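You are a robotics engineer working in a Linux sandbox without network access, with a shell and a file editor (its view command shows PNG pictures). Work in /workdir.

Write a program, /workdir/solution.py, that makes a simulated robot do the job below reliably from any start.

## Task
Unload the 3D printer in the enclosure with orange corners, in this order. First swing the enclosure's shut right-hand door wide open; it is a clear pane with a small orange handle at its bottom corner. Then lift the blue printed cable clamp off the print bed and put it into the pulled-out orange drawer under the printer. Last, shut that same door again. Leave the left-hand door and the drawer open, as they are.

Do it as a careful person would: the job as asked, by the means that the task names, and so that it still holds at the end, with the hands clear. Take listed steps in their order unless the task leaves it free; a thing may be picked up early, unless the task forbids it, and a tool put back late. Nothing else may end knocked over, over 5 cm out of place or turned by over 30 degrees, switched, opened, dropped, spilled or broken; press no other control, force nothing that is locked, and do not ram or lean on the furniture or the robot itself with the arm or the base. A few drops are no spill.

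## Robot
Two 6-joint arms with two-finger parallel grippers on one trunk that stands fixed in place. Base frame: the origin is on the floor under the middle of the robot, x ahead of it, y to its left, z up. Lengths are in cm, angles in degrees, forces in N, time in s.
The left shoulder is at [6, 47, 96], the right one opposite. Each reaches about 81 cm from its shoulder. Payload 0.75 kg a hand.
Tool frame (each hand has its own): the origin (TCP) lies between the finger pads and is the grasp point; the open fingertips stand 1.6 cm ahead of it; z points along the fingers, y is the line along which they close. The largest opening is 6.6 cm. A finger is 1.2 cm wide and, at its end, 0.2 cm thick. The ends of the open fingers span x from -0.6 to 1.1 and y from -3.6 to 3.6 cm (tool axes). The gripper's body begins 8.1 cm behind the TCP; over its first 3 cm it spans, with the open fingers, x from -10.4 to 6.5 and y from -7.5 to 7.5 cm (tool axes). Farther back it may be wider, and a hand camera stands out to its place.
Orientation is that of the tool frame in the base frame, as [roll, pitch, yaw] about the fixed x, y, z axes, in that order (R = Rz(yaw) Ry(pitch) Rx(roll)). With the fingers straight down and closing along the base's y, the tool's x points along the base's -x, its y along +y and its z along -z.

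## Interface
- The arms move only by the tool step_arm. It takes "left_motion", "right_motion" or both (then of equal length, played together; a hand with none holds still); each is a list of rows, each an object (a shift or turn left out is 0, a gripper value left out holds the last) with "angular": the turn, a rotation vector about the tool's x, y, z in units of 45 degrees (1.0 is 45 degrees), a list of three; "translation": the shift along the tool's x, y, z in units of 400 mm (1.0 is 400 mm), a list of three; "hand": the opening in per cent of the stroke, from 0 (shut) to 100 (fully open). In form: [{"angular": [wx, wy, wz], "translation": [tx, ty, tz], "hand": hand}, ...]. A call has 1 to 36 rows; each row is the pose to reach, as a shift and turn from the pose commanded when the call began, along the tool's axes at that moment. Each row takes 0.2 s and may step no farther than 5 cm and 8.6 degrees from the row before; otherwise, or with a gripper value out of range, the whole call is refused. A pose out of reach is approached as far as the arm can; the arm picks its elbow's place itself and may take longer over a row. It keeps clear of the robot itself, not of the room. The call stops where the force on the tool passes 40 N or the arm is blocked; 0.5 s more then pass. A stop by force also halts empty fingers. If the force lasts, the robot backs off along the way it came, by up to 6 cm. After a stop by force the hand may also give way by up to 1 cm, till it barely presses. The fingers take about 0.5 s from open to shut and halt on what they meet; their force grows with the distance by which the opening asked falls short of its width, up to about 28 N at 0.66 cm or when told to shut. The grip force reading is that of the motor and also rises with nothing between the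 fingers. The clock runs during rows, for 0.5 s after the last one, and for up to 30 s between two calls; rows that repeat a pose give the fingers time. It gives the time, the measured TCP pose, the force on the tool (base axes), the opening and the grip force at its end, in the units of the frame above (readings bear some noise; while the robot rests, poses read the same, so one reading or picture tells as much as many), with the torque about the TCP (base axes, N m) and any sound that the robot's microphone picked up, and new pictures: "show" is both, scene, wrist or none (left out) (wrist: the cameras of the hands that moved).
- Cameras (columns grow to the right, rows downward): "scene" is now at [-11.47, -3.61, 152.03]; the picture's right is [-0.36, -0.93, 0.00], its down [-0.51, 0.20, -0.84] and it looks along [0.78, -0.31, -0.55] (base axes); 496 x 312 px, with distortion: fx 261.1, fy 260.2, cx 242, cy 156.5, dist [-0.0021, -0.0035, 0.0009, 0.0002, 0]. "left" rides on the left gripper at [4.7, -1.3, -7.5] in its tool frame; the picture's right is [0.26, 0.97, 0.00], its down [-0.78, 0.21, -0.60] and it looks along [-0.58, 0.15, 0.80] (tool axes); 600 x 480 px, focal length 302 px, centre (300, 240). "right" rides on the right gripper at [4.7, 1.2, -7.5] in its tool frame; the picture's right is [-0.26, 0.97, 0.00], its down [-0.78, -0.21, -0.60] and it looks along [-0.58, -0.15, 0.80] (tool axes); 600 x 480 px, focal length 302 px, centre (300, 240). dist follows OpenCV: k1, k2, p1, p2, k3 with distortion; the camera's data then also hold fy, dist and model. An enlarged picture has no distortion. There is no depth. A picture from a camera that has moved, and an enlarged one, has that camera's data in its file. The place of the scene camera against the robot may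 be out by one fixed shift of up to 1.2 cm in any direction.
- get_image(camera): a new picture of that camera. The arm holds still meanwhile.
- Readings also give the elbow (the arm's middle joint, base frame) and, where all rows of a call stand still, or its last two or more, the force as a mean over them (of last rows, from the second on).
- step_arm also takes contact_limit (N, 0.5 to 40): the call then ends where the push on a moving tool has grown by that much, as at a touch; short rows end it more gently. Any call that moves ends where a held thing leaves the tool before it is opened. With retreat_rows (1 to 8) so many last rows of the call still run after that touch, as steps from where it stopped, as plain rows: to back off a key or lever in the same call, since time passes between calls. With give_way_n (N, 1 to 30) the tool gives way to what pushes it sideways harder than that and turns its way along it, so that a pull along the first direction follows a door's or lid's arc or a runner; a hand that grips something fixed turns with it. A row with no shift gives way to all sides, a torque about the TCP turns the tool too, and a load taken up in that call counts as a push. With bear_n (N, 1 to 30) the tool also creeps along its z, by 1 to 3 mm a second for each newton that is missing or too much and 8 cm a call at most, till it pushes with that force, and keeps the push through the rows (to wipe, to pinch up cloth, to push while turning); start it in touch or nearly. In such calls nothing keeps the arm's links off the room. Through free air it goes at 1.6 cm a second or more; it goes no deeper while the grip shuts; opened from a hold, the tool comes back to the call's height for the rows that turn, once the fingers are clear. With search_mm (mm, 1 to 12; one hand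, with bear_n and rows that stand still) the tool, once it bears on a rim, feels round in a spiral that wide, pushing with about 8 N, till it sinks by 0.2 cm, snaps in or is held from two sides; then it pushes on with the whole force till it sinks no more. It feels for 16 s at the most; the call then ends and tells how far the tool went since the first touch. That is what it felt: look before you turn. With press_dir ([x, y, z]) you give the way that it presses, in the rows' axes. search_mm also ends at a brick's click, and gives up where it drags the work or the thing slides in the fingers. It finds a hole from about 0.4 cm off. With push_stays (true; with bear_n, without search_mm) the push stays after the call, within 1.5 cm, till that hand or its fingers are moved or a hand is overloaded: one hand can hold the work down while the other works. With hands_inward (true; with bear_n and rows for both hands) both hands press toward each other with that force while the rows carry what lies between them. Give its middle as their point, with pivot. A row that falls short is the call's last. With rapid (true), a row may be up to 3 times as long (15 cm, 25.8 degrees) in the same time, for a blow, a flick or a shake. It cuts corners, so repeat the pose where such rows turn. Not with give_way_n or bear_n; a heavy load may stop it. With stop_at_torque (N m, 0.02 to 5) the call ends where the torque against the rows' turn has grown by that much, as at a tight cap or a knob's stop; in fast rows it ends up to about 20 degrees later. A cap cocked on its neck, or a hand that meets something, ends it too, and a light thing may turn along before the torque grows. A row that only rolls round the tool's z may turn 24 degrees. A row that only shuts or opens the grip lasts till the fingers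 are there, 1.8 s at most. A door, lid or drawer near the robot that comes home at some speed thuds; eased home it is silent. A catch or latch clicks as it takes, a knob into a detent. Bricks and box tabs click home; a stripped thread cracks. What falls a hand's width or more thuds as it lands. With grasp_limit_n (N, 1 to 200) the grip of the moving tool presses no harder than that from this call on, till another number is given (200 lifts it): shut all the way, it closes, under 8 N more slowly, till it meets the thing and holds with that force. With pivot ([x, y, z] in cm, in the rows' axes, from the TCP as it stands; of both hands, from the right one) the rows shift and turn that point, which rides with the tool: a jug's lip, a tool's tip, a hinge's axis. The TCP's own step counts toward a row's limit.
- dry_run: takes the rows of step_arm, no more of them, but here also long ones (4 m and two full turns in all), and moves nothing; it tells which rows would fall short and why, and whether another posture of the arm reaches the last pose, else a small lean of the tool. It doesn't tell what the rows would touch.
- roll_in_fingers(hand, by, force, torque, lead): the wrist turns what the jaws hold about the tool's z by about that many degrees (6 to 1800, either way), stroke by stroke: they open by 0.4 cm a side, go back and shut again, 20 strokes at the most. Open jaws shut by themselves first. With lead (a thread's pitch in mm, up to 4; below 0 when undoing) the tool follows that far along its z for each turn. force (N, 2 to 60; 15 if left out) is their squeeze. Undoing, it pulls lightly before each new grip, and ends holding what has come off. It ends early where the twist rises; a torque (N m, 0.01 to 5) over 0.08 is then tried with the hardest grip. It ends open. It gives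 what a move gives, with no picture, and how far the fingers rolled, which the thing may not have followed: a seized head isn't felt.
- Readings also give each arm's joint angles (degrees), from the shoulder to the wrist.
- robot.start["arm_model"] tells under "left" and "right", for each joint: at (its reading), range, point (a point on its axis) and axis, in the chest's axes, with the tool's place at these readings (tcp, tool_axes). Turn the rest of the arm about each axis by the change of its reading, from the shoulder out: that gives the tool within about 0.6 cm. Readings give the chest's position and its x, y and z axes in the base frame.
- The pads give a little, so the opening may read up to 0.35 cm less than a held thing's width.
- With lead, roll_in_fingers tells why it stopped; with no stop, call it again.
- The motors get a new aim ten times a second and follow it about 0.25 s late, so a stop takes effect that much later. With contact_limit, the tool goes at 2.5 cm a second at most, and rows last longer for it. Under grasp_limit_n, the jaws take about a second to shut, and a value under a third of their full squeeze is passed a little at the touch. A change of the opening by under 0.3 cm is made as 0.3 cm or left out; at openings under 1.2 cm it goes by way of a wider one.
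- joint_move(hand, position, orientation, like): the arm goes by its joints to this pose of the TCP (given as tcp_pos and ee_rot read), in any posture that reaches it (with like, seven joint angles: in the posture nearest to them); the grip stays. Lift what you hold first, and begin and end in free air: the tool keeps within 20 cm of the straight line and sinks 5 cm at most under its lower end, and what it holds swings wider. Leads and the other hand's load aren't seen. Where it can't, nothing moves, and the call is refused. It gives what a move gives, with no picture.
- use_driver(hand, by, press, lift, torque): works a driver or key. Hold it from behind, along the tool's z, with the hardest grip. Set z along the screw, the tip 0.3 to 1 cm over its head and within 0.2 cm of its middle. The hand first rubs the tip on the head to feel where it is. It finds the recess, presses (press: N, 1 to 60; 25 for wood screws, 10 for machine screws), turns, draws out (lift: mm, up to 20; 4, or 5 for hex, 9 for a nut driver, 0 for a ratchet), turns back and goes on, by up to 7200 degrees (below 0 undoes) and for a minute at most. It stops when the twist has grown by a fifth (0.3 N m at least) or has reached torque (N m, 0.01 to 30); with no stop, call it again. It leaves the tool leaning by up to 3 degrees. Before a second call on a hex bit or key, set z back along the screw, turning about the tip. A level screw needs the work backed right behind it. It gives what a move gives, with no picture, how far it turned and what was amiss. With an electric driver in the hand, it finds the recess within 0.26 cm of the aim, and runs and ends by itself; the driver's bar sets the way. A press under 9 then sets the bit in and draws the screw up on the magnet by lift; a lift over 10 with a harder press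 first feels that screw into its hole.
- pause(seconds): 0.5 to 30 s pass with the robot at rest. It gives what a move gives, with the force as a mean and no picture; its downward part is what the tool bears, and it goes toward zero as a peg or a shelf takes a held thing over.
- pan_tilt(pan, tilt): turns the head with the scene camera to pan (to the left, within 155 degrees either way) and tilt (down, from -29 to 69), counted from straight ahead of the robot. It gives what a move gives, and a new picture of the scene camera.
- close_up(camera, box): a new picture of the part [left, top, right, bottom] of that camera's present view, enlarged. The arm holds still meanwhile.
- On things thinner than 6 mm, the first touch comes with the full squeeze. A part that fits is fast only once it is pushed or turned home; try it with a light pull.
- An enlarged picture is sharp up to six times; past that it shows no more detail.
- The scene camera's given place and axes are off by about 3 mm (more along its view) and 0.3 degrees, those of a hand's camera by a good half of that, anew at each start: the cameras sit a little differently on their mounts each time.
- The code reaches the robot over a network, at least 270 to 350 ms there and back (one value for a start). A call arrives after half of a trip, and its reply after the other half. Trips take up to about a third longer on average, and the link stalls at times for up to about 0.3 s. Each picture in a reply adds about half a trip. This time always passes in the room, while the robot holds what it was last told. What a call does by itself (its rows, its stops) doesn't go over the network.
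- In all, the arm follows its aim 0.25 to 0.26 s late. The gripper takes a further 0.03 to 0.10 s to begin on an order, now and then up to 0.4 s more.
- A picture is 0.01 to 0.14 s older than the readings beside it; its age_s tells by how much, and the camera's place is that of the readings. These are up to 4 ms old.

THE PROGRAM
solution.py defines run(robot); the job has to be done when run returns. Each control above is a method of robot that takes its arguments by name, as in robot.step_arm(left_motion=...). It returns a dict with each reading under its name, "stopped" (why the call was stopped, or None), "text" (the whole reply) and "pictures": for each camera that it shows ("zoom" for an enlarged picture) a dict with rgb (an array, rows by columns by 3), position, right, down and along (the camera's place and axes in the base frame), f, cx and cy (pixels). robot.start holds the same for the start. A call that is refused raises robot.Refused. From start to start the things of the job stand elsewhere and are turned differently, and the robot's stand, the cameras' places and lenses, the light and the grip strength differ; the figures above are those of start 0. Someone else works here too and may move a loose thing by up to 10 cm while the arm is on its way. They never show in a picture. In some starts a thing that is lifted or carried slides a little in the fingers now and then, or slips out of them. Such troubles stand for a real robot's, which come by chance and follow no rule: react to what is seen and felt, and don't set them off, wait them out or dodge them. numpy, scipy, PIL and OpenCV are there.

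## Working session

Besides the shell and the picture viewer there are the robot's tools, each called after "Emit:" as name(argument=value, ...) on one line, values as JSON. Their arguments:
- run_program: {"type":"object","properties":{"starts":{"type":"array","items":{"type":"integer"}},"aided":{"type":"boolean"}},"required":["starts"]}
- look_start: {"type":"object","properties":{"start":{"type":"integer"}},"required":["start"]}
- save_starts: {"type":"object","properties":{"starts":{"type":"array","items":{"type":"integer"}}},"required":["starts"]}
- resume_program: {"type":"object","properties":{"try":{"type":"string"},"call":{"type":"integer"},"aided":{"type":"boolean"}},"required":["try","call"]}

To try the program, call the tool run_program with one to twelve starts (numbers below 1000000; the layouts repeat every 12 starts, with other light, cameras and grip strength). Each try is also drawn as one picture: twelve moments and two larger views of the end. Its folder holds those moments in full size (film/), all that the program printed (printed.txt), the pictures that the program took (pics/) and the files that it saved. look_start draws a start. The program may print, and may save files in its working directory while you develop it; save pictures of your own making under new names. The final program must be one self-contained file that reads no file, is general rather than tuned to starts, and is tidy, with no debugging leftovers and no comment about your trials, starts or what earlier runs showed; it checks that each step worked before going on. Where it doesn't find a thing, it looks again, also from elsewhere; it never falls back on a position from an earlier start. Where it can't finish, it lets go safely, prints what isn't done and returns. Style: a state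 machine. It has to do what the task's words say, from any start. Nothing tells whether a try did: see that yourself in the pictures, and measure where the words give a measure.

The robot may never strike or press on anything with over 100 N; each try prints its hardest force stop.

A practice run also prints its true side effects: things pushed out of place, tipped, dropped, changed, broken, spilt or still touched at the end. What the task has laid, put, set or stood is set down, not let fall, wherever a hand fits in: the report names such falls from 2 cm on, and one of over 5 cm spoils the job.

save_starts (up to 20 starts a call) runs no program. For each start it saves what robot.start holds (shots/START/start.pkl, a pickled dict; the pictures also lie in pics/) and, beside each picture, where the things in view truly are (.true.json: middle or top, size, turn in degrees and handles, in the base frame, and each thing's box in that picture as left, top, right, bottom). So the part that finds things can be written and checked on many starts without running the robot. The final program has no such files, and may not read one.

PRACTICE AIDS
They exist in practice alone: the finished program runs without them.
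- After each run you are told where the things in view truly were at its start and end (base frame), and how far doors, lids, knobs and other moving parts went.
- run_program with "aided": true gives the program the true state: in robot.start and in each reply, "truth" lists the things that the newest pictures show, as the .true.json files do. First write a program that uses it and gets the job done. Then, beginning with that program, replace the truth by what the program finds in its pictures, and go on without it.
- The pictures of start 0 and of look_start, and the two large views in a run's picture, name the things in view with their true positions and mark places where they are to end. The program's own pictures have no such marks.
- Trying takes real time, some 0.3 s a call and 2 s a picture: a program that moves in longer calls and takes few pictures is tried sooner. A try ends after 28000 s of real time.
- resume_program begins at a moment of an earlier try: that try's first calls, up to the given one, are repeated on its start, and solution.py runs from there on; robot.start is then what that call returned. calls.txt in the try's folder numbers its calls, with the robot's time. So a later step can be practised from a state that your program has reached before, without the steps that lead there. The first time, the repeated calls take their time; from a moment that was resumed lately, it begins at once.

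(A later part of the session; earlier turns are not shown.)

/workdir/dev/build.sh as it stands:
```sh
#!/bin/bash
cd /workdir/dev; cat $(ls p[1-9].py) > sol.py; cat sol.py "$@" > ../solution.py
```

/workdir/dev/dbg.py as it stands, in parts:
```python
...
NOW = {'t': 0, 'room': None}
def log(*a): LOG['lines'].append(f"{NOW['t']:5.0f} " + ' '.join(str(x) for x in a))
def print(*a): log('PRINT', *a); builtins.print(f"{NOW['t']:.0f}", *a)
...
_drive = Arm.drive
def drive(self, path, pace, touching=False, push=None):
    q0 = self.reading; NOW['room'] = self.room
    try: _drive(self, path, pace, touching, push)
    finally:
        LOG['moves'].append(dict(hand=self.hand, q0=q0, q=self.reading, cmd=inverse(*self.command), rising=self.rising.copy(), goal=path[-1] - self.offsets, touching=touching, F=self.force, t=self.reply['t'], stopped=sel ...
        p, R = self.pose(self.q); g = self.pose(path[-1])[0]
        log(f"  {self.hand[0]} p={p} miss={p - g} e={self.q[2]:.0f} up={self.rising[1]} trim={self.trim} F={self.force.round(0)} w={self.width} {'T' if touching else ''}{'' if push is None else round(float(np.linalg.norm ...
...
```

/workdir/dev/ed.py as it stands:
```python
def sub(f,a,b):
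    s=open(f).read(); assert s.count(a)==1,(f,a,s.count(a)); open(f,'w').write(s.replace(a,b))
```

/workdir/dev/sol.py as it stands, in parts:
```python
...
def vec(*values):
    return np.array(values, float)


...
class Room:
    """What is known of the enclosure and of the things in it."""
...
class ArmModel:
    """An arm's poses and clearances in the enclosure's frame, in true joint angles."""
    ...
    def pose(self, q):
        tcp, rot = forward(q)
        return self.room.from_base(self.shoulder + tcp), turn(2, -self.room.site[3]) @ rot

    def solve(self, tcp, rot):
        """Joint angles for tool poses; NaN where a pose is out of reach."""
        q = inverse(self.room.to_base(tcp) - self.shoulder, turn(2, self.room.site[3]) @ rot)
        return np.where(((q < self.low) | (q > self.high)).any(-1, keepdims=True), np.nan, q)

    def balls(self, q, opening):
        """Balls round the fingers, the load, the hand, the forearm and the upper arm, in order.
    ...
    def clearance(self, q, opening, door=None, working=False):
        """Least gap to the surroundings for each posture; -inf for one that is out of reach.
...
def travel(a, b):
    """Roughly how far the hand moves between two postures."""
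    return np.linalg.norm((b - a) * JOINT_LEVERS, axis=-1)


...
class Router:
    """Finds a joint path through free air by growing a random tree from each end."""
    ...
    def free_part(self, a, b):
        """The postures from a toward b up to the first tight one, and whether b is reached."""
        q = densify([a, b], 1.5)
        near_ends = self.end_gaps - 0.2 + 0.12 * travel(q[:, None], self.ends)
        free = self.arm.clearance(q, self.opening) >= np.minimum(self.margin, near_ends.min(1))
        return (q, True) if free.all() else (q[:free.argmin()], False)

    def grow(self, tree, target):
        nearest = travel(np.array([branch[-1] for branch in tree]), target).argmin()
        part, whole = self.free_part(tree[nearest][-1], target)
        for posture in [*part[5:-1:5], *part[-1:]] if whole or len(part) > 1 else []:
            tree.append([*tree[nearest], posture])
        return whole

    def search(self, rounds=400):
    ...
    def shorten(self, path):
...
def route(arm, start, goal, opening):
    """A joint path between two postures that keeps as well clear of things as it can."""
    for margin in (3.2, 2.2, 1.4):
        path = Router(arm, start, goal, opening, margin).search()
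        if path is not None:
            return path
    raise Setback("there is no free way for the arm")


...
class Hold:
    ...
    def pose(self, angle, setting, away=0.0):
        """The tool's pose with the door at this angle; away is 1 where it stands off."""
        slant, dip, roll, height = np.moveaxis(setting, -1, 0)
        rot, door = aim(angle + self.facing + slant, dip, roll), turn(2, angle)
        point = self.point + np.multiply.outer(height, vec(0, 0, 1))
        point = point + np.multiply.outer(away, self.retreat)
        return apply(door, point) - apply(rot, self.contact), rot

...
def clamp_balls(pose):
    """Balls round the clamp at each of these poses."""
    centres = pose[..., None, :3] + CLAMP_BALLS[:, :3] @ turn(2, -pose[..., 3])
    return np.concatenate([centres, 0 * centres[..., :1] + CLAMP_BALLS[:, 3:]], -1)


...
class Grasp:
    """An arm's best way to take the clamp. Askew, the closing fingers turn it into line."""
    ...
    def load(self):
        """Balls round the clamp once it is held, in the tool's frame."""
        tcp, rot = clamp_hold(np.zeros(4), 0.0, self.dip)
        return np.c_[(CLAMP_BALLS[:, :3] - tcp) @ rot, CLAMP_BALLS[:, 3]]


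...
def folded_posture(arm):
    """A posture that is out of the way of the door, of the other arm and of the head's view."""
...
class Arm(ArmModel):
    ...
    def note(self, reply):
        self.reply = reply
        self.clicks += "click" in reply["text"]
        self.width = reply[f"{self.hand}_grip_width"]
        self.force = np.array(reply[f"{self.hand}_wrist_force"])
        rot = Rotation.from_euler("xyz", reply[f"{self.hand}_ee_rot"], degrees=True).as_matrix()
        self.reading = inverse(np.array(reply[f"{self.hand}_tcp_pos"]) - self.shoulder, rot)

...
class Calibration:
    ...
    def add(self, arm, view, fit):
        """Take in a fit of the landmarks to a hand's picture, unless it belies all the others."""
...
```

```bash
cd /workdir/runs; cut -c1-200 034_start275/log.txt | sed -n '1,12p;89,125p'; cat ../dev/h2.py | head -40; cat ../dev/lib.py | head -60
```

```text
    0 == SURVEY 
    0   fit 0 [-0.15  0.2  -0.39  0.   -0.01  0.17] 61 0.71
    2   setting 1 104.01
    2   route 2 len 35 gap 5.2 cpu 0.0
    6   l p=[-23.26  72.24  19.36] miss=[-0.02  0.16 -0.06] e=115 up=0 trim=[ 0.02 -0.12  0.06] F=[5. 2. 9.] w=6.59 
    6   route 2 len 60 gap 3.6 cpu 0.0
   10   r p=[-23.51 -21.94  19.4 ] miss=[ 0.01 -0.02 -0.02] e=115 up=0 trim=[-0.01  0.02  0.02] F=[ 5.  2. 11.] w=6.59 
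   10   fit 2 [ 0.14 -0.09 -0.49  0.02 -0.05 -0.26] 140 0.75
   10   setting 3 104.92
   10   setting 4 -12.85
   10   setting 5 0.45
   10   fit 6 [ 0.    0.01  0.   -0.    0.   -0.3 ] 41 0.8
  147 == FIND_CLAMP  TRUE clamp [14.3 21.8  7.5] yaw 0 tilt 0 door 130.0
  147   sightings 25 [array([13.84, 21.87,  6.5 ])]
  147   fit 26 [ 0.47  0.07  0.   -0.    0.    0.43] 48 0.42
  147   clamp [13.84 21.87  6.5   0.  ] -> [14.3  21.94  6.5   0.43] overlap 0.77 -> 0.83  TRUE clamp [14.3 21.8  7.5] yaw 0 tilt 0 door 130.0
  147   setting 27 -12.85
  147 == PICK_CLAMP  TRUE clamp [14.3 21.8  7.5] yaw 0 tilt 0 door 130.0
  147   grasp left score -inf skew -48 dip 20
  147   grasp right score 1.4 skew 8 dip 42
  147   place [ -6.35  12.    -9.9  -72.  ] dip 56 tilt 14 cpu 2.8
  154   grip 5.5 -> 5.51 
  154   route 12 len 196 gap 2.4 cpu 3.4
  169   r p=[10.13 21.69 12.63] miss=[ 0.24  0.2  -0.43] e=41 up=1 trim=[-0.06 -0.17  0.46] F=[-20. -24.  -7.] w=5.51 
  169   fit 28 [0. 0. 0. 0. 0. 0.] 0 0.0
  169   fit 29 [0. 0. 0. 0. 0. 0.] 0 0.0
  169   fit 30 [-0.11  0.37  0.37 -0.   -0.    0.87] 40 0.56
  169   clamp [14.3  21.94  6.5   0.43] -> [14.19 22.31  6.87  1.3 ] overlap 0.56 -> 0.78  TRUE clamp [14.3 21.8  7.5] yaw 0 tilt 0 door 130.0
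  172   r p=[10.89 21.83 10.97] miss=[ 0.1  -0.14  0.11] e=42 up=1 trim=[-0.15 -0.03  0.35] F=[5. 6. 7.] w=5.51 
  172   fit 31 [0. 0. 0. 0. 0. 0.] 0 0.0
  172   fit 32 [0. 0. 0. 0. 0. 0.] 0 0.0
  172   fit 33 [-0.09 -0.04  0.09  0.    0.   -0.19] 36 0.51
  172   clamp [14.19 22.31  6.87  1.3 ] -> [14.1  22.27  6.96  1.11] overlap 0.73 -> 0.73  TRUE clamp [14.3 21.8  7.5] yaw 0 tilt 0 door 130.0
  174   r p=[11.42 22.06  8.76] miss=[-0.1  -0.01 -0.09] e=44 up=1 trim=[-0.15 -0.03  0.35] F=[-5. -5.  2.] w=5.51 T
  176   grip 0 -> 2.45 
  178   r p=[ 9.5  21.79 13.96] miss=[-0.19  0.01  0.44] e=40 up=0 trim=[ 0.02 -0.09  0.23] F=[ -1.  -5. -10.] w=2.45 
  178 == STOW_CLAMP  TRUE clamp [12.4 21.5 12.7] yaw 4 tilt 1 door 130.0
  178   route 12 len 64 gap 3.3 cpu 0.3
  184   r p=[-7.02 13.93  0.21] miss=[-0.05  0.01  0.07] e=54 up=1 trim=[ 0.07 -0.1   0.15] F=[-16. -24.  -4.] w=2.45 
  184   fit 34 [-0.17 -0.    0.39  0.09  0.07  0.01] 66 0.88
  184   calib site [ 45.07 -24.66  92.61  -0.31] off [ 0.13  0.22 -0.07 -1.03 -1.48  3.42] mount [ 0.01  0.07 -0.01 -0.05 -0.21 -0.13] chi 19.4
  186   r p=[-6.88 13.89  0.09] miss=[ 0.1  -0.03 -0.05] e=53 up=1 trim=[ 0.02 -0.12  0.2 ] F=[-10. -15.  -1.] w=2.45 
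  188   r p=[-6.91 13.94 -5.3 ] miss=[0.06 0.02 0.07] e=58 up=1 trim=[ 0.02 -0.12  0.2 ] F=[4. 6. 6.] w=2.45 T
  191   r p=[-7.12 14.27 -7.58] miss=[-0.03 -0.01  0.13] e=58 up=1 trim=[ 0.02 -0.12  0.2 ] F=[-14. -21.   4.] w=2.41 T
  193   grip 3.2 -> 3.2  MOVED orange tool drawer 13.0 -> 13.17
  195   r p=[-7.03 14.31 -0.82] miss=[0.06 0.03 0.39] e=52 up=0 trim=[-0.02 -0.13  0.08] F=[-2. -4. -9.] w=3.2 
  195 == FIND_CLAMP  TRUE clamp [-6.5 12.1 -9. ] yaw -73 tilt 0 door 130.0
  195   route 14 len 212 gap 3.2 cpu 0.5
  206   r p=[-24.43 -22.58  19.51] miss=[-0.13 -0.13  0.1 ] e=115 up=0 trim=[ 0.1  -0.01 -0.01] F=[  1.   2. -10.] w=3.2 
import sys,pickle,numpy as np,re,glob
from sol import *
np.set_printoptions(precision=1,suppress=True,linewidth=200)
PIV={0:(54.4,-19.6),1:(49.4,10.4),2:(49.4,-19.6),3:(49.4,-19.6),5:(49.4,-19.6),4:(44.4,5.4),9:(44.4,5.4),10:(44.4,5.4),6:(49.4,-14.6),7:(49.4,-9.6),8:(44.4,-24.6),11:(44.4,-24.6)}
rows=[]
for f in sorted(sum((glob.glob(f'../runs/{p}/log.pkl') for p in sys.argv[1:]),[])):
    st=int(re.search(r'start(\d+)',f).group(1)); L=pickle.load(open(f,'rb'))
    room=Room((*PIV[st%12],93,0)); best=None
    sets=[float(l.split()[-1]) for l in L['lines'] if ' setting ' in l and l.split()[-1]!='None'][:2]
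    ld=105 if abs(sets[1]-105)<2 else sets[1]
    for M in L['moves']:
        if M['hand']!='left': continue
        arm=ArmModel(room,vec(6,47,96),np.tile([-180.,180],(6,1)))
        q=np.r_[M['path'],[M['q']+M['offsets']]]; c,r=arm.balls(q,4); p=room.from_base(c)
        m=((p-LEFT_HINGE)*vec(1,-1,1))@turn(2,ld)
        g=box_distance(m,DOOR_BOXES)-r
        k,j=np.unravel_index(g.argmin(),g.shape)
        if best is None or g[k,j]<best[0]:
            # lateral and radial position of the door's edge in the arm's plane
            edge=room.to_base(LEFT_HINGE+(turn(2,ld)@vec(0,21.8,0))*vec(1,-1,1))-arm.shoulder
            e=edge@turn(2,q[k,0]); el=links(q[k])[0]@turn(2,q[k,0])
            best=(g[k,j],f"{f[8:-8]:13s} L{st%12:<2d} t {M['t']:.0f} gap {g[k,j]:.1f} ball {j} end {k==len(q)-1} edge radial {e[0]:.1f} lateral {e[1]:.1f} elbow radial {el[0]:.1f} q {q[k]} door {ld} "+('MOVED' if any('MOVED orange enclosure left' in l for l in L['lines']) else ''))
    if best: rows.append(best)
for r in sorted(rows)[:24]: print(r[1])
import numpy as np, pickle, cv2
from scipy.spatial.transform import Rotation as Rot
np.set_printoptions(precision=2,suppress=True,linewidth=160)
A=lambda *a:np.array(a,float)
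def Rz(d): return Rot.from_euler('z',d,degrees=True).as_matrix()
def Ry(d): return Rot.from_euler('y',d,degrees=True).as_matrix()
def Rx(d): return Rot.from_euler('x',d,degrees=True).as_matrix()
def rpy(R): return Rot.from_matrix(R).as_euler('xyz',degrees=True)
def from_rpy(e): return Rot.from_euler('xyz',e,degrees=True).as_matrix()
def rv(R): return np.degrees(Rot.from_matrix(R).as_rotvec())
def from_rv(v): return Rot.from_rotvec(np.radians(v)).as_matrix()
def aim(heading,dip,roll=0): return Rz(heading)@Ry(90+dip)@Rz(roll)
SH={'left':A(6,47,96),'right':A(6,-47,96)}
LO=A(-175,-104,2,-175,-105,-175); HI=A(175,70,178,175,126,175)
def ik(hand,p,R,flip=False):
    w=p-19.97*R[:,2]-SH[hand]
    a1=np.arctan2(w[1],w[0]); r=np.hypot(w[0],w[1]); d=np.hypot(r,w[2])
    L1=np.hypot(5.955,30); o=np.arctan2(5.955,30); L2=30.
    c=(d*d-L1*L1-L2*L2)/(2*L1*L2)
    if abs(c)>1: return None
    e=np.arccos(c); up=np.arctan2(r,w[2])-np.arctan2(L2*np.sin(e),L1+L2*np.cos(e))
    a2=up-o; a3=e+o
    M=(Rz(np.degrees(a1))@Ry(np.degrees(a2+a3))).T@R
    a5=np.arccos(np.clip(M[2,2],-1,1)); a4=np.arctan2(M[1,2],M[0,2]); a6=np.arctan2(M[2,1],-M[2,0])
    q=np.degrees([a1,a2,a3,a4,a5,a6])
    if flip: q[3]=(q[3]+360)%360-180; q[4]*=-1; q[5]=(q[5]+360)%360-180
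    return q
def like(hand,q):
    s=-1 if hand=='left' else 1
    return [s*q[0],q[1],0,q[2],s*q[3],q[4],s*q[5]]
def proj(c,p):
    d=np.asarray(p)-c['position']; z=d@c['along']
    return np.stack([c['cx']+c['f']*(d@c['right'])/z, c['cy']+c.get('fy',c['f'])*(d@c['down'])/z],-1)
def ray(c,u,v):
    d=c['along']+c['right']*(u-c['cx'])/c['f']+c['down']*(v-c['cy'])/c.get('fy',c['f'])
    return d/np.linalg.norm(d)
class Arm:
    def __init__(s,robot,hand):
        s.robot=robot; s.h=hand; s.take(robot.start); s.cp,s.cR=s.p.copy(),s.R.copy()
    def take(s,r):
        s.r=r; s.p=np.array(r[s.h+'_tcp_pos']); s.R=from_rpy(r[s.h+'_ee_rot']); s.F=np.array(r[s.h+'_wrist_force']); s.w=r[s.h+'_grip_width']; s.q=np.array(r[s.h+'_joint angles'])
    def log(s,tag=''):
        print(f"{tag} t={s.r['t']:.1f} p={s.p} off={s.p-s.cp} rot_off={rv(s.R@s.cR.T)} F={s.F} w={s.w} g={s.r[s.h+'_gripper_force']} q={s.q} stop={s.r['stopped']}")
    def jm(s,p,R,flip=False):
        q=ik(s.h,p,R,flip)
        r=s.robot.joint_move(hand=s.h,position=list(map(float,p)),orientation=list(map(float,rpy(R))),like=list(map(float,like(s.h,q))))
        s.cp,s.cR=np.array(p,float),R; s.take(r); s.log('jm'); return r
    def path(s,poses,hand=None,step=3.,turn=7.,hold=0,**kw):
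        pts=[]; p0,R0=s.cp,s.cR
        for p,R in poses:
            v=rv(R0.T@R); n=max(1,int(np.ceil(max(np.linalg.norm(p-p0)/step,np.linalg.norm(v)/turn))))
            pts+=[(p0+(p-p0)*k/n,R0@from_rv(v*k/n)) for k in range(1,n+1)]; p0,R0=p,R
        pts+=[pts[-1]]*hold
        while pts:
            ch,pts=pts[:36],pts[36:]
            rows=[{'translation':(s.cR.T@(p-s.cp)/40).tolist(),'angular':(rv(s.cR.T@R)/45).tolist()} for p,R in ch]
            if hand is not None:
                for r in rows: r['hand']=hand
            k=dict(kw)
            if pts: k.pop('show',None)
```

```bash
cd /workdir/dev; ./build.sh; cat > r1.py <<'E'
import sys,pickle,time,glob,numpy as np
from sol import *
np.set_printoptions(precision=1,suppress=True,linewidth=200)
S=pickle.load(open(glob.glob('../shots/*/start.pkl')[0],'rb'))
def arms(site):
    room=Room(site); room.door=130; room.left_door=104.9; room.drawer_front=-12.85
    A={}
    for h in ('left','right'):
        m=S['arm_model'][h]
        A[h]=ArmModel(room,np.add(S['chest position'],m['point'][1]),np.delete(m['range'],2,axis=0)); A[h].hand=h
    for h,o in (('left','right'),('right','left')):
        A[h].home=folded_posture(A[h])
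    for h,o in (('left','right'),('right','left')):
        c,r=A[o].balls(A[o].home[None],6.6); A[h].other_arm=np.c_[c[0],r]
    return room,A
if __name__=='__main__':
    room,A=arms((45.07,-24.66,92.61,-0.31)); arm=A['right']
    clamp=vec(14.3,21.94,6.5,0.4); room.clamp_balls=clamp_balls(clamp)
    g=Grasp(arm,clamp); goal=arm.solve(*g.pose(clamp,1.0))
    print(arm.home,goal,arm.clearance(np.array([arm.home,goal]),g.opening))
    for margin in (3.2,2.2,1.4):
        for k in range(6):
            t=time.process_time(); p=Router(arm,arm.home,goal,g.opening,margin).search()
            print(margin,None if p is None else (len(p),round(travel(np.array(p[1:]),np.array(p[:-1])).sum())),round(time.process_time()-t,1))
            if p is not None and k==0: print(np.array(p))
E
python r1.py
```

```text
[  0. -45. 115.   0. 100.   0.] [ 51.8  43.4  37.5 -38.4  66.   53.2] [3.6 3.7]
3.2 None 1.5
3.2 None 1.6
3.2 None 1.5
3.2 None 1.5
3.2 None 1.6
3.2 None 1.6
2.2 None 1.6
2.2 None 1.6
2.2 (9, 219) 0.8
2.2 None 1.7
2.2 (11, 197) 1.2
2.2 None 1.7
1.4 None 1.5
1.4 (13, 155) 0.4
1.4 (14, 152) 0.3
1.4 (10, 183) 0.5
1.4 (14, 206) 0.4
1.4 (13, 174) 0.5
```

```bash
cd /workdir/dev; cat > r2.py <<'E'
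from r1 import *
room,A=arms((45.07,-24.66,92.61,-0.31)); arm=A['right']
clamp=vec(14.3,21.94,6.5,0.4); room.clamp_balls=clamp_balls(clamp)
g=Grasp(arm,clamp); goal=arm.solve(*g.pose(clamp,1.0))
for margin in (3.2,2.2,1.4):
  for k in range(3):
    t=time.process_time(); p=Router(arm,arm.home,goal,g.opening,margin).search(1600)
    print(margin,None if p is None else (len(p),round(travel(np.array(p[1:]),np.array(p[:-1])).sum())),round(time.process_time()-t,1))
    if p is not None and k==0:
        for q in p: print('  ',q,arm.pose(q)[0],arm.clearance(q[None],g.opening))
E
python r2.py
```

```text
3.2 (11, 210) 4.8
   [  0. -45. 115.   0. 100.   0.] [-24.3 -22.5  19.4] [3.6]
   [  0.3 -45.2 115.1  -0.3  99.9  -0.1] [-24.3 -22.5  19.4] [3.7]
   [ 25.3 -49.3 121.2 -13.2  92.9  31.6] [-23.7 -20.3  18.1] [3.6]
   [ 36.4 -50.3 123.2 -14.5  91.9  45.4] [-24.4 -17.9  17.3] [3.3]
   [ 44.1 -52.4 132.7   0.2  94.6  64.1] [-31.  -14.7  11.6] [3.4]
   [ 44.2 -51.7 141.5  34.3  72.3   9.2] [-34.8  -3.5  11.1] [4.2]
   [ 44.2 -51.7 141.5  34.3  72.3   9.1] [-34.9  -3.5  11.1] [4.2]
   [ 51.4  38.5  42.9 -34.6  66.3  50.9] [ 8.3 20.6 14. ] [4.8]
   [ 51.8  42.9  38.  -38.   66.   52.9] [ 9.6 21.6 13.1] [3.8]
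   [ 51.8  43.4  37.5 -38.4  66.   53.2] [ 9.8 21.7 13. ] [3.7]
   [ 51.8  43.4  37.5 -38.4  66.   53.2] [ 9.8 21.7 13. ] [3.7]
3.2 None 6.0
3.2 (13, 229) 0.9
2.2 (9, 220) 1.2
   [  0. -45. 115.   0. 100.   0.] [-24.3 -22.5  19.4] [3.6]
   [  0. -45. 115.   0. 100.  -0.] [-24.3 -22.5  19.4] [3.6]
   [ 47.8 -48.9 127.6 -27.9 106.7  63. ] [-26.7 -22.3  15.8] [4.7]
   [ 47.9 -48.9 127.6 -28.  106.7  63.2] [-26.7 -22.3  15.8] [4.7]
   [ 74.2 -51.  134.5 -43.4 110.5  98. ] [-25.3 -21.3  16. ] [4.2]
   [ 74.3 -51.  134.5 -43.4 110.5  98.1] [-25.3 -21.3  16. ] [4.2]
   [ 72.  -41.5 124.7 -42.9 106.   93.6] [-23.3 -16.5  18.7] [4.]
   [ 51.8  43.4  37.5 -38.4  66.   53.2] [ 9.8 21.7 13. ] [3.7]
   [ 51.8  43.4  37.5 -38.4  66.   53.2] [ 9.8 21.7 13. ] [3.7]
2.2 (9, 210) 2.2
2.2 (11, 205) 1.0
1.4 (20, 216) 0.8
   [  0. -45. 115.   0. 100.   0.] [-24.3 -22.5  19.4] [3.6]
   [  2.8 -48.  118.3   0.9  97.4   0.4] [-24.8 -21.5  18.5] [4.]
   [ 25.8 -52.7 138.9  -1.8  83.8  20.2] [-26.9 -17.3   8.6] [2.1]
   [ 26.8 -54.8 141.2  -8.5  85.1  25.2] [-27.1 -19.8   7.9] [2.9]
   [ 33.9 -56.7 143.6 -32.7  88.5  21.6] [-25.  -26.1   9.7] [2.2]
   [ 34.1 -56.3 143.  -34.3  89.3  19.5] [-24.8 -26.5  10.3] [2.3]
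   [ 34.7 -56.1 141.6 -34.2  88.9  19.1] [-24.3 -26.   11. ] [2.3]
   [ 41.  -53.6 126.9 -32.2  84.2  14.7] [-20.8 -20.7  19.1] [1.5]
   [ 40.7 -53.5 125.9 -29.9  82.8  14.7] [-20.7 -19.8  19.5] [1.5]
   [ 40.6 -51.6 119.1 -15.8  74.6  12.9] [-20.5 -13.5  23.1] [1.9]
   [ 40.5 -51.4 118.2 -14.1  73.6  12.7] [-20.5 -12.8  23.7] [1.8]
   [ 40.4 -50.7 115.3  -7.9  70.   12. ] [-20.7 -10.3  26. ] [1.6]
   [ 40.7 -50.6 113.9  -5.5  68.4  12.6] [-21.   -9.3  27.3] [1.4]
   [ 39.5 -49.8 112.8  -5.5  68.8  10.4] [-20.5  -9.5  27.7] [1.6]
   [ 44.9 -37.8  99.    6.5  69.5  -6.2] [-21.   -1.4  32.3] [2.7]
   [ 44.9 -37.8  99.1   6.6  69.5  -6.2] [-21.   -1.4  32.2] [2.7]
   [45.9 -7.  81.8 -9.9 74.5  7. ] [-8.   5.  24.9] [1.6]
   [ 48.   26.3  61.4 -29.6  79.1  22.2] [ 3.5 10.6 11.9] [3.2]
   [ 42.2  27.2  51.7 -31.   73.3  43.1] [ 9.9  8.8 18.1] [1.4]
   [ 51.8  43.4  37.5 -38.4  66.   53.2] [ 9.8 21.7 13. ] [3.7]
1.4 (9, 212) 0.9
1.4 (17, 213) 1.4
```

```bash
cd /workdir/dev; cat > r3.py <<'E'
from r1 import *
class R2(Router):
    mode=0
    def search(self, rounds=400):
        if self.free_part(*self.ends)[1]:
            return list(self.ends)
        trees = [[[end]] for end in self.ends]
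        for count in range(rounds):
            grown, other = trees[count % 2], trees[1 - count % 2]
            spread = vec(30, 40, 40, 40, 40, 40) * min(0.3 + count / 100, 1.5)
            target = self.random.uniform(np.maximum(self.ends.min(0) - spread, self.arm.low),
                                         np.minimum(self.ends.max(0) + spread, self.arm.high))
            if self.mode==1 and count % 4 >= 2:   # only some joints of a posture in the tree
                base = grown[self.random.integers(len(grown))][-1]
                keep = np.array([0,1,1,0,0,0],bool)
                target = np.where(keep, base + self.random.normal(0,6,6), target)
                target=np.clip(target,self.arm.low,self.arm.high)
            if self.mode==2 and count % 4 >= 2:
                base = grown[self.random.integers(len(grown))][-1]
                target=np.clip(base+self.random.normal(0,1,6)*vec(20,8,12,25,15,25),self.arm.low,self.arm.high)
            if self.mode==3 and count % 4 >= 2:
                target[1:3]=grown[0][0][1:3]+self.random.normal(0,8,2)
                target=np.clip(target,self.arm.low,self.arm.high)
            self.grow(grown, target)
            if self.grow(other, grown[-1][-1]):
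                self.count=count
                return self.shorten(trees[0][-1] + trees[1][-1][-2::-1])
        return None
room,A=arms((45.07,-24.66,92.61,-0.31)); arm=A['right']
clamp=vec(14.3,21.94,6.5,0.4); room.clamp_balls=clamp_balls(clamp)
g=Grasp(arm,clamp); goal=arm.solve(*g.pose(clamp,1.0))
for mode in range(4):
  R2.mode=mode
  for margin in (3.2,2.2,1.4):
    t=time.process_time(); res=[]
    for k in range(12):
        p=R2(arm,arm.home,goal,g.opening,margin).search(400)
        if p is not None: res.append(round(travel(np.array(p[1:]),np.array(p[:-1])).sum()))
    print(mode,margin,len(res),res,round((time.process_time()-t)/12,1))
E
python r3.py
```

```text
0 3.2 1 [220] 1.4
0 2.2 6 [183, 184, 255, 211, 229, 204] 1.3
0 1.4 12 [174, 167, 168, 178, 226, 170, 167, 187, 235, 179, 217, 184] 0.5
1 3.2 5 [178, 209, 231, 181, 203] 1.3
1 2.2 8 [223, 218, 206, 219, 173, 265, 176, 195] 1.1
1 1.4 12 [193, 200, 204, 172, 181, 163, 202, 195, 182, 182, 174, 228] 0.6
2 3.2 3 [178, 190, 231] 1.5
2 2.2 11 [187, 175, 178, 187, 219, 197, 195, 209, 181, 269, 262] 1.1
2 1.4 11 [202, 174, 159, 178, 186, 173, 156, 232, 176, 218, 211] 0.7
3 3.2 5 [215, 219, 196, 209, 191] 1.4
3 2.2 6 [192, 186, 179, 194, 185, 183] 1.3
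3 1.4 12 [189, 176, 175, 191, 177, 180, 201, 175, 216, 201, 205, 179] 0.6
```

```bash
cd /workdir/dev; cat > r4.py <<'E'
exec(open('r3.py').read().split('room,A=')[0])
L=pickle.load(open('../runs/034_start275/log.pkl','rb'))
M=[m for m in L['moves'] if m['t']<120][-1]
room,A=arms((45.07,-24.66,92.61,-0.31)); arm=A['right']; room.door=130.2
arm.offsets=M['offsets']; start=M['q']+M['offsets']
print([l for l in L['lines'] if 'calib' in l][:5])
site=[l for l in L['lines'] if 'calib' in l and int(l.split()[0])<120][-1]
room.site=np.array(site.split('[')[1].split(']')[0].split(),float)
clamp=vec(14.3,21.94,6.5,0.4); room.clamp_balls=clamp_balls(clamp)
g=Grasp(arm,clamp); goal=arm.solve(*g.pose(clamp,1.0))
print(start,arm.clearance(np.array([start,goal]),g.opening))
for mode in range(3):
  R2.mode=mode
  for margin in (3.2,2.2,1.4):
    t=time.process_time(); res=[]
    for k in range(12):
        p=R2(arm,start,goal,g.opening,margin).search(400)
        if p is not None: res.append(round(travel(np.array(p[1:]),np.array(p[:-1])).sum()))
    print(mode,margin,len(res),res,round((time.process_time()-t)/12,1))
E
python r4.py
```

```text
['   20   calib site [ 44.66 -24.75  92.32  -0.22] off [ 0.05 -0.01  0.01 -0.28 -0.81  3.06] mount [-0.03 -0.02 -0.04 -0.01 -0.    0.03] chi 2.5', '   34   calib site [ 44.89 -24.94  92.31  -0.38] off [ 0.21  0.06  0.15 -0.6  -1.22  3.38] mount [-0.09  0.15  0.1  -0.03 -0.14 -0.07] chi 10.6', '   37   calib site [ 44.82 -24.91  92.24  -0.57] off [ 0.29  0.13  0.24 -0.78 -1.34  3.71] mount [-0.08  0.17  0.12  0.   -0.17 -0.09] chi 14.2', '  184   calib site [ 45.07 -24.66  92.61  -0.31] off [ 0.13  0.22 -0.07 -1.03 -1.48  3.42] mount [ 0.01  0.07 -0.01 -0.05 -0.21 -0.13] chi 19.4']
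[ -0.7 -45.1 115.1   0.7 100.1  -0.3] [3.7 3.8]
0 3.2 1 [226] 1.5
0 2.2 5 [205, 191, 214, 195, 196] 1.2
0 1.4 12 [201, 186, 180, 179, 206, 177, 180, 157, 187, 207, 205, 165] 0.7
1 3.2 3 [197, 184, 191] 1.4
1 2.2 5 [176, 202, 194, 192, 208] 1.2
1 1.4 12 [165, 175, 180, 198, 204, 220, 177, 195, 173, 163, 207, 169] 0.7
2 3.2 3 [201, 197, 237] 1.5
2 2.2 7 [176, 164, 217, 178, 175, 181, 198] 1.0
2 1.4 11 [210, 179, 183, 201, 204, 224, 181, 178, 203, 205, 151] 0.6
```

```bash
cd /workdir/runs; cut -c1-170 034_start275/log.txt | sed -n '13,53p' | grep -v "fit \|setting"; cut -c1-170 034_start272/log.txt | sed -n '72,90p'
```

```text
   10   door 0.0  TRUE clamp [14.3 21.8  7.5] yaw 0 tilt 0 door 0.0
   10 == PULL_DOOR  TRUE clamp [14.3 21.8  7.5] yaw 0 tilt 0 door 0.0
   10   swing right [[-20.0, 18.0, 90.0, 0.74], [-20.0, 18.0, 90.0, 0.74]] 2.18 cpu 0.1
   10   route 13 len 123 gap 3.2 cpu 0.1
   20   r p=[-8.11 20.    9.78] miss=[-0.11 -0.   -0.22] e=75 up=1 trim=[0.1  0.02 0.24] F=[ -7. -18.  -4.] w=6.59 
   20   calib site [ 44.66 -24.75  92.32  -0.22] off [ 0.05 -0.01  0.01 -0.28 -0.81  3.06] mount [-0.03 -0.02 -0.04 -0.01 -0.    0.03] chi 2.5
   23   grip 4.0 -> 4.0 
   23   route 12 len 54 gap 2.8 cpu 0.1
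   34   r p=[-7.19 20.9   2.05] miss=[0.17 0.   0.1 ] e=73 up=1 trim=[-0.07  0.02  0.14] F=[ -5. -21.   2.] w=4.0 
   34   calib site [ 44.89 -24.94  92.31  -0.38] off [ 0.21  0.06  0.15 -0.6  -1.22  3.38] mount [-0.09  0.15  0.1  -0.03 -0.14 -0.07] chi 10.6
   34   grip 4.0 -> 4.0 
   37   r p=[-4.67 20.97  1.24] miss=[-0.01  0.08 -0.11] e=72 up=1 trim=[-0.06 -0.05  0.25] F=[ -8. -20.   2.] w=4.0 
   37   calib site [ 44.82 -24.91  92.24  -0.57] off [ 0.29  0.13  0.24 -0.78 -1.34  3.71] mount [-0.08  0.17  0.12  0.   -0.17 -0.09] chi 14.2
   39   grip 2.6 -> 2.59 
   41   r p=[-2.91 20.88  1.  ] miss=[-0.04 -0.02  0.05] e=69 up=1 trim=[-0.06 -0.05  0.25] F=[-10. -21.   4.] w=2.59 T
   43   grip 0 -> 1.08 
   44   r p=[-2.88 20.9   1.24] miss=[-0.08 -0.03  0.03] e=69 up=1 trim=[-0.06 -0.05  0.25] F=[12. 14. -4.] w=1.08 T6.0
   45   r p=[-3.12 20.87  1.23] miss=[-0.24 -0.02 -0.01] e=69 up=1 trim=[-0.06 -0.05  0.25] F=[10.  3. -4.] w=1.08 T8.5
   47   r p=[-3.92 20.81  1.23] miss=[-0.8  -0.06  0.  ] e=69 up=1 trim=[-0.06 -0.05  0.25] F=[ 8.  8. -2.] w=1.08 T11.0
   65   r p=[-19.51   7.83   1.19] miss=[ 0.01 -0.14  0.24] e=155 up=0 trim=[-0.06 -0.05  0.25] F=[  3.  13. -10.] w=1.08 T
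   68   grip 3.2 -> 3.17 
   70   r p=[-21.72   3.91   2.35] miss=[ 0.08 -0.04  0.39] e=163 up=0 trim=[-0.14 -0.01 -0.14] F=[ 4. 12. -6.] w=3.17 
   70   door 56.8  TRUE clamp [14.3 21.8  7.5] yaw 0 tilt 0 door 59.7
   70 == WIDEN_DOOR  TRUE clamp [14.3 21.8  7.5] yaw 0 tilt 0 door 59.7
   70   swing right [[0.0, 27.0, 180.0, 15.0], [-45.0, 27.0, 180.0, 15.0]] 1.25 cpu 0.7
   74   grip 6.6 -> 6.59 
   74   route 14 len 98 gap 3.2 cpu 0.4
   81   r p=[-22.22  14.53  14.71] miss=[-0.12  0.09 -0.29] e=77 up=1 trim=[-0.03 -0.1   0.14] F=[  0. -20.  -5.] w=6.59 
   84   r p=[-17.16  11.12  15.43] miss=[-0.09 -0.04  0.43] e=85 up=0 trim=[ 0.06 -0.06 -0.28] F=[ 2. 20.  2.] w=6.59 
   86   grip 2.8 -> 2.77 
   97   r p=[-16.08 -12.56  14.83] miss=[-0.01 -0.   -0.17] e=145 up=0 trim=[ 0.06 -0.06 -0.28] F=[-3. 10.  6.] w=2.81 T
  100   grip 6.6 -> 6.59 
  104   r p=[-20.83 -16.42  14.73] miss=[-0.03 -0.17 -0.27] e=149 up=0 trim=[ 0.09  0.11 -0.01] F=[6. 7. 6.] w=6.59 
  104   route 12 len 130 gap 1.4 cpu 1.0
  116   r p=[-24.03 -22.24  19.75] miss=[-0.09  0.07 -0.04] e=115 up=1 trim=[0.18 0.03 0.03] F=[ -5.   3. -11.] w=6.59 
  113 == FIND_CLAMP  TRUE clamp [14.3 24.1  7.5] yaw 148 tilt 0 door 129.8
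  113   sightings 19 [array([14.01, 24.37,  6.5 ])]
  113   fit 20 [ 0.32 -0.18  0.   -0.   -0.   -1.6 ] 83 0.66
  113   clamp [ 14.01  24.37   6.5  150.  ] -> [ 14.34  24.2    6.5  148.4 ] overlap 0.84 -> 0.91  TRUE clamp [14.3 24.1  7.5] yaw 148 tilt 0 door 129.8
  113   setting 21 -12.87
  113 == PICK_CLAMP  TRUE clamp [14.3 24.1  7.5] yaw 148 tilt 0 door 129.8
  113   grasp left score -inf skew -48 dip 20
  113   grasp right score -0.1 skew 48 dip 40
  113   place [ -6.37  12.75  -9.9  -72.  ] dip 56 tilt 16 cpu 2.7
  113   grip 6.6 -> 6.61 
  113   route 11 len 213 gap 1.4 cpu 4.9
  149   r p=[10.42 24.27 12.72] miss=[ 0.05  0.08 -0.26] e=38 up=1 trim=[ 0.08 -0.11  0.08] F=[-17. -22.  -6.] w=6.61 
  149   fit 22 [0. 0. 0. 0. 0. 0.] 0 0.0
  149   fit 23 [0. 0. 0. 0. 0. 0.] 0 0.0
  149   fit 24 [-0.08  0.3   0.09 -0.    0.   -1.6 ] 59 0.7
  149   clamp [ 14.34  24.2    6.5  148.4 ] -> [ 14.26  24.5    6.59 146.8 ] overlap 0.72 -> 0.86  TRUE clamp [14.3 24.1  7.5] yaw 148 tilt 0 door 129.8
  152   r p=[11.55 25.09 10.51] miss=[ 0.24  0.22 -0.02] e=33 up=1 trim=[-0.16 -0.33  0.1 ] F=[-18. -24.  -6.] w=6.61 
  152   fit 25 [0. 0. 0. 0. 0. 0.] 0 0.0
  152   fit 26 [0. 0. 0. 0. 0. 0.] 0 0.0
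```

```bash
cd /workdir/dev; cat > r5.py <<'E'
exec(open('r4.py').read().split('for mode in range(3)')[0])
for mode in map(int,sys.argv[1:]):
  R2.mode=mode
  for margin in (2.2,1.4):
    res=[]
    for k in range(40):
        r=R2(arm,start,goal,g.opening,margin); p=r.search(1600)
        res.append(r.count if p is not None else 9999)
    print(mode,margin,np.percentile(res,[25,50,75,90,100]))
E
(python r5.py 0 > /tmp/o0 & python r5.py 2 > /tmp/o2; wait); tail -n2 /tmp/o0 /tmp/o2
```

```text
==> /tmp/o0 <==
0 2.2 [ 205.8  442.5  614.5  960.7 9999. ]
0 1.4 [ 99.2 149.5 245.8 346.  552. ]

==> /tmp/o2 <==
2 2.2 [ 141.5  258.   449.   554.2 1442. ]
2 1.4 [ 71.  103.5 172.  289.6 483. ]
```

```bash
cd /workdir/dev; cat > /tmp/e1.py <<'E'
from ed import sub
sub('p3.py','''    def search(self, rounds=400):
        if self.free_part(*self.ends)[1]:
            return list(self.ends)
        trees = [[[end]] for end in self.ends]
        for count in range(rounds):
            spread = vec(30, 40, 40, 40, 40, 40) * min(0.3 + count / 100, 1.5)
            target = self.random.uniform(np.maximum(self.ends.min(0) - spread, self.arm.low),
                                         np.minimum(self.ends.max(0) + spread, self.arm.high))
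            grown, other = trees[count % 2], trees[1 - count % 2]
            self.grow(grown, target)
''','''    def target(self, tree, count):
        """A posture to grow toward: by turns anywhere round the ends, and close to the tree."""
        if count % 4 < 2:
            spread = vec(30, 40, 40, 40, 40, 40) * min(0.3 + count / 100, 1.5)
            return self.random.uniform(np.maximum(self.ends.min(0) - spread, self.arm.low),
                                       np.minimum(self.ends.max(0) + spread, self.arm.high))
        branch = tree[self.random.integers(len(tree))]
        return np.clip(self.random.normal(branch[-1], vec(20, 8, 12, 25, 15, 25)),
                       self.arm.low, self.arm.high)

    def search(self, rounds):
        if self.free_part(*self.ends)[1]:
            return list(self.ends)
        trees = [[[end]] for end in self.ends]
        for count in range(rounds):
            grown, other = trees[count % 2], trees[1 - count % 2]
            self.grow(grown, self.target(grown, count))
''')
sub('p3.py','''    for margin in (3.2, 2.2, 1.4):
        path = Router(arm, start, goal, opening, margin).search()
''','''    for margin, rounds in ((3.2, 400), (2.2, 800), (1.4, 1600)):
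        path = Router(arm, start, goal, opening, margin).search(rounds)
''')
sub('p4.py','''        self.force = np.array(reply[f"{self.hand}_wrist_force"])
''','')
sub('dbg.py','''q0 = self.reading; NOW['room'] = self.room
    try: _drive(self, path, pace, touching, push)
    finally:
''','''q0 = self.reading; NOW['room'] = self.room
    try: _drive(self, path, pace, touching, push)
    finally:
        self.force = np.array(self.reply[self.hand + '_wrist_force'])
''')
E
PYTHONPATH=. python /tmp/e1.py; ./build.sh dbg.py; grep -n "\.force" sol.py; awk 'length>100' sol.py; python -c "import sol"; sed -n 95,125p ../runs/034_start273/log.txt | cut -c1-200
```

```text
  136   grasp left score 1.8 skew 0 dip 54
  136   grasp right score -inf skew -48 dip 20
  136   place [ -6.37  11.25  -9.9  -64.  ] dip 68 tilt 14 cpu 2.8
  143   grip 5.0 -> 5.0 
  143   route 15 len 124 gap 1.9 cpu 0.2
  149   l p=[17.59 12.46 13.44] miss=[ 0.33  0.07 -0.02] e=27 up=1 trim=[-0.17  0.02  0.11] F=[-25.  18.  -9.] w=5.0 
  149   fit 27 [0. 0. 0. 0. 0. 0.] 0 0.0
  149   fit 28 [0. 0. 0. 0. 0. 0.] 0 0.0
  149   fit 29 [-0.24  0.2   0.03 -0.   -0.    0.31] 51 0.66
  149   clamp [21.12 12.93  6.5   7.91] -> [20.87 13.13  6.53  8.23] overlap 0.72 -> 0.80  TRUE clamp [20.8 13.   7.5] yaw 10 tilt 0 door 128.8
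  152 STOP stopped in row 7 (left hand): the force on the tool passed its limit at 40 N (the readings are from after the stop); the commanded pose is now the measured one
  152   l p=[17.74 12.61 12.2 ] miss=[-0.08 -0.08  1.47] e=32 up=0 trim=[0. 0. 0.] F=[-19.  13. -11.] w=5.0 
  154 STOP stopped in row 4 (left hand): the force on the tool passed its limit at 40 N (the readings are from after the stop); the commanded pose is now the measured one
  154   l p=[17.66 12.41 11.85] miss=[-0.15 -0.29  1.11] e=34 up=0 trim=[0. 0. 0.] F=[-23.  15. -12.] w=5.0 
  155 STOP stopped in row 5 (left hand): the force on the tool passed its limit at 40 N (the readings are from after the stop); the commanded pose is now the measured one
  155   l p=[17.8  12.74 11.06] miss=[-0.02  0.05  0.33] e=36 up=0 trim=[0. 0. 0.] F=[-24.  17. -11.] w=5.0 
  157   l p=[17.81 12.46  9.93] miss=[-0.01 -0.23 -0.8 ] e=38 up=0 trim=[-0.02  0.19  0.78] F=[ 31. -23.   9.] w=5.0 
  158   l p=[17.7  12.58 10.3 ] miss=[-0.12 -0.11 -0.44] e=38 up=0 trim=[0.04 0.2  1.17] F=[ 6. -5. -4.] w=5.0 
  160   l p=[17.79 12.96 12.13] miss=[-0.02  0.26  1.4 ] e=35 up=0 trim=[ 0.07 -0.02 -0.24] F=[-16.  10. -12.] w=5.0 
  162   l p=[17.97 12.63  9.96] miss=[ 0.15 -0.07 -0.77] e=39 up=0 trim=[-0.08  0.04  0.54] F=[ 32. -21.  10.] w=5.0 
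  162   fit 30 [0. 0. 0. 0. 0. 0.] 0 0.0
  162   fit 31 [0. 0. 0. 0. 0. 0.] 0 0.0
  162   fit 32 [-0.01 -0.02  0.07 -0.   -0.    0.05] 35 0.48
  162   clamp [20.87 13.13  6.53  8.23] -> [20.87 13.11  6.6   8.28] overlap 0.66 -> 0.66  TRUE clamp [20.8 13.   7.5] yaw 10 tilt 0 door 128.8
  164   l p=[18.36 12.71  9.39] miss=[-0.1  -0.05  0.85] e=40 up=0 trim=[-0.08  0.04  0.54] F=[ 15. -11.   6.] w=5.0 T
  166   grip 0 -> 2.38 
  168   l p=[16.93 12.4  13.69] miss=[-0.08 -0.15  0.13] e=30 up=1 trim=[-0.    0.2   0.41] F=[-10.   7.  -2.] w=2.38 
  168 == STOW_CLAMP  TRUE clamp [19.3 12.7 11.8] yaw 9 tilt 1 door 128.8
  168   route 9 len 93 gap 2.2 cpu 0.3
  174   l p=[-7.27 12.91  0.02] miss=[-0.09  0.01 -0.07] e=112 up=1 trim=[0.07 0.15 0.49] F=[ 2. -1.  7.] w=2.38 
  174   fit 33 [-0.04 -0.26  0.04  0.15 -0.36 -0.27] 72 0.64
```

```bash
cd /workdir/dev; cat grips.py; python grips.py '03[1-4]*' | cut -c1-200
```

```text
import glob,re,sys,numpy as np
num=lambda s:[float(x) for x in re.findall(r'-?\d+\.?\d*',s)]
rows=[]
for f in sorted(sum((glob.glob(f'../runs/{p}/log.txt') for p in sys.argv[1:]),[])):
    L=open(f).read().split('\n')
    for i,l in enumerate(L):
        if '== STOW_CLAMP' not in l or 'TRUE' not in l: continue
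        j=max(k for k in range(i) if '== PICK_CLAMP' in L[k]); seg=L[j:i]
        try:
            g=max((x for x in seg if ' grasp ' in x and 'inf' not in x),key=lambda x:num(x.split('score')[1])[0]); skew,dip=num(g.split('skew')[1])[:2]
            c=[x for x in seg if '  clamp [' in x][-1]; est=num(c.split('->')[1])[:4]; y0=num(c.split('yaw')[1])[0]; y1,t1=num(l.split('yaw')[1])[:2]
            w=[num(x.split('->')[1])[0] for x in seg if 'grip 0 ' in x]; T=[x for x in seg if x.rstrip().endswith(' T')][-1]; m=num(T.split('miss=')[1])[:3]; Fz=num(T.split('F=')[1])[2]
            tilt=num([x for x in seg if ' place ' in x][0].split('tilt')[1])[0]
            P=next((x for x in L[i:i+16] if ' T' in x and 'p=' in x),None); pm=num(P.split('miss=')[1])[2] if P else np.nan
        except Exception as e: continue
        rows.append((abs(skew),f"{f[8:-8]:13s} {g.split()[2][0]} skew {skew:4.0f} dip {dip:3.0f} w {w} yawerr {(y1-y0-skew+90)%180-90:4.0f} tilt {t1:2.0f} zest {est[2]:.2f} zmiss {m[2]:5.2f} Fz {Fz:3.0f} | ptilt {tilt:2.0f} pmiss {pm:.2f}"))
for r in sorted(rows): print(r[1])
032_start247  l skew    0 dip  44 w [2.41] yawerr    3 tilt  0 zest 6.86 zmiss -0.08 Fz   6 | ptilt 12 pmiss 0.43
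032_start248  r skew    0 dip  56 w [2.39] yawerr   -4 tilt  0 zest 6.66 zmiss  0.25 Fz  11 | ptilt 12 pmiss 0.19
033_start261  l skew    0 dip  56 w [2.39] yawerr   -1 tilt  0 zest 6.68 zmiss  0.05 Fz   7 | ptilt 12 pmiss 0.16
033_start262  l skew    0 dip  56 w [2.43] yawerr   -5 tilt  0 zest 6.70 zmiss  0.07 Fz   5 | ptilt 12 pmiss 0.18
033_start265  l skew    0 dip  56 w [2.38] yawerr    1 tilt  1 zest 6.49 zmiss  0.22 Fz   8 | ptilt  0 pmiss 0.12
033_start268  l skew    0 dip  72 w [2.38] yawerr    0 tilt  1 zest 6.54 zmiss  0.08 Fz   3 | ptilt  0 pmiss 0.06
033_start270  r skew    0 dip  36 w [2.4] yawerr    0 tilt  1 zest 6.72 zmiss -0.03 Fz  -4 | ptilt 32 pmiss 0.52
034_start272  r skew    0 dip  40 w [2.39] yawerr    2 tilt  1 zest 6.75 zmiss  0.52 Fz   4 | ptilt 16 pmiss -0.16
034_start273  l skew    0 dip  54 w [2.38] yawerr   -1 tilt  1 zest 6.60 zmiss  0.85 Fz   6 | ptilt 14 pmiss 0.26
034_start274  l skew    0 dip  56 w [2.4] yawerr   -2 tilt  3 zest 6.77 zmiss -0.02 Fz   7 | ptilt 12 pmiss -0.10
031_start228  l skew    4 dip  40 w [2.43] yawerr   -4 tilt  0 zest 7.13 zmiss  0.11 Fz  -5 | ptilt 16 pmiss 0.98
033_start263  r skew    4 dip  40 w [2.41] yawerr   -1 tilt  4 zest 6.92 zmiss  0.51 Fz   5 | ptilt 24 pmiss 0.63
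033_start264  l skew   -4 dip  20 w [2.41] yawerr   28 tilt  1 zest 6.68 zmiss  0.04 Fz  -1 | ptilt 40 pmiss 0.37
034_start264  l skew    8 dip  40 w [2.44] yawerr   -7 tilt  1 zest 6.97 zmiss -0.15 Fz  10 | ptilt 16 pmiss -0.81
034_start275  r skew    8 dip  42 w [2.45] yawerr   -4 tilt  1 zest 6.96 zmiss -0.09 Fz   2 | ptilt 14 pmiss 0.07
034_start276  l skew   12 dip  28 w [2.41] yawerr    0 tilt  1 zest 6.70 zmiss  0.16 Fz  -1 | ptilt 28 pmiss 0.13
031_start211  l skew  -16 dip  40 w [2.42] yawerr   -1 tilt  0 zest 6.77 zmiss -0.25 Fz  11 | ptilt 16 pmiss 0.34
032_start211  l skew   16 dip  56 w [2.4] yawerr   -1 tilt  2 zest 6.97 zmiss  0.27 Fz   8 | ptilt  0 pmiss 0.12
032_start260  r skew   20 dip  40 w [2.42] yawerr   -4 tilt  3 zest 6.79 zmiss  0.17 Fz  -4 | ptilt 16 pmiss 0.19
031_start218  l skew   24 dip  28 w [2.39] yawerr   -3 tilt  0 zest 6.87 zmiss  0.11 Fz   3 | ptilt 28 pmiss 0.21
033_start266  l skew   24 dip  24 w [2.48] yawerr  -10 tilt  0 zest 6.94 zmiss -0.06 Fz  -0 | ptilt 36 pmiss 0.19
033_start267  r skew  -24 dip  50 w [2.4] yawerr   -4 tilt  0 zest 6.51 zmiss -0.00 Fz   8 | ptilt 18 pmiss 0.52
033_start271  l skew   24 dip  56 w [2.5] yawerr   12 tilt  0 zest 6.87 zmiss -0.08 Fz   8 | ptilt  0 pmiss 0.69
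034_start278  l skew   24 dip  22 w [2.4] yawerr   -4 tilt  0 zest 7.07 zmiss -0.07 Fz  -0 | ptilt 34 pmiss -0.03
031_start212  r skew   28 dip  40 w [2.38] yawerr    1 tilt  0 zest 6.72 zmiss  0.34 Fz  -3 | ptilt 16 pmiss 0.27
032_start221  l skew   32 dip  24 w [2.41] yawerr    0 tilt  0 zest 6.65 zmiss  0.97 Fz  -1 | ptilt 32 pmiss 1.07
033_start221  r skew   32 dip  28 w [2.41] yawerr    3 tilt  0 zest 6.67 zmiss  0.17 Fz  -0 | ptilt 40 pmiss 0.58
033_start269  l skew   32 dip  30 w [2.38] yawerr   -1 tilt  1 zest 6.49 zmiss -0.07 Fz   6 | ptilt 30 pmiss 0.66
034_start281  l skew   32 dip  30 w [2.29] yawerr   -3 tilt  1 zest 6.41 zmiss -0.03 Fz   6 | ptilt 26 pmiss 0.14
031_start235  l skew   44 dip  56 w [2.5] yawerr   -9 tilt  0 zest 6.91 zmiss  0.02 Fz   8 | ptilt  0 pmiss -0.04
031_start223  l skew   48 dip  56 w [2.42] yawerr   -6 tilt  1 zest 6.71 zmiss  0.10 Fz  11 | ptilt  0 pmiss 0.15
031_start224  r skew   48 dip  40 w [2.24] yawerr   -2 tilt  0 zest 6.72 zmiss  0.26 Fz   0 | ptilt 16 pmiss 0.66
031_start236  r skew   48 dip  40 w [2.34] yawerr    0 tilt  0 zest 6.85 zmiss  0.21 Fz  -3 | ptilt 16 pmiss 0.45
```

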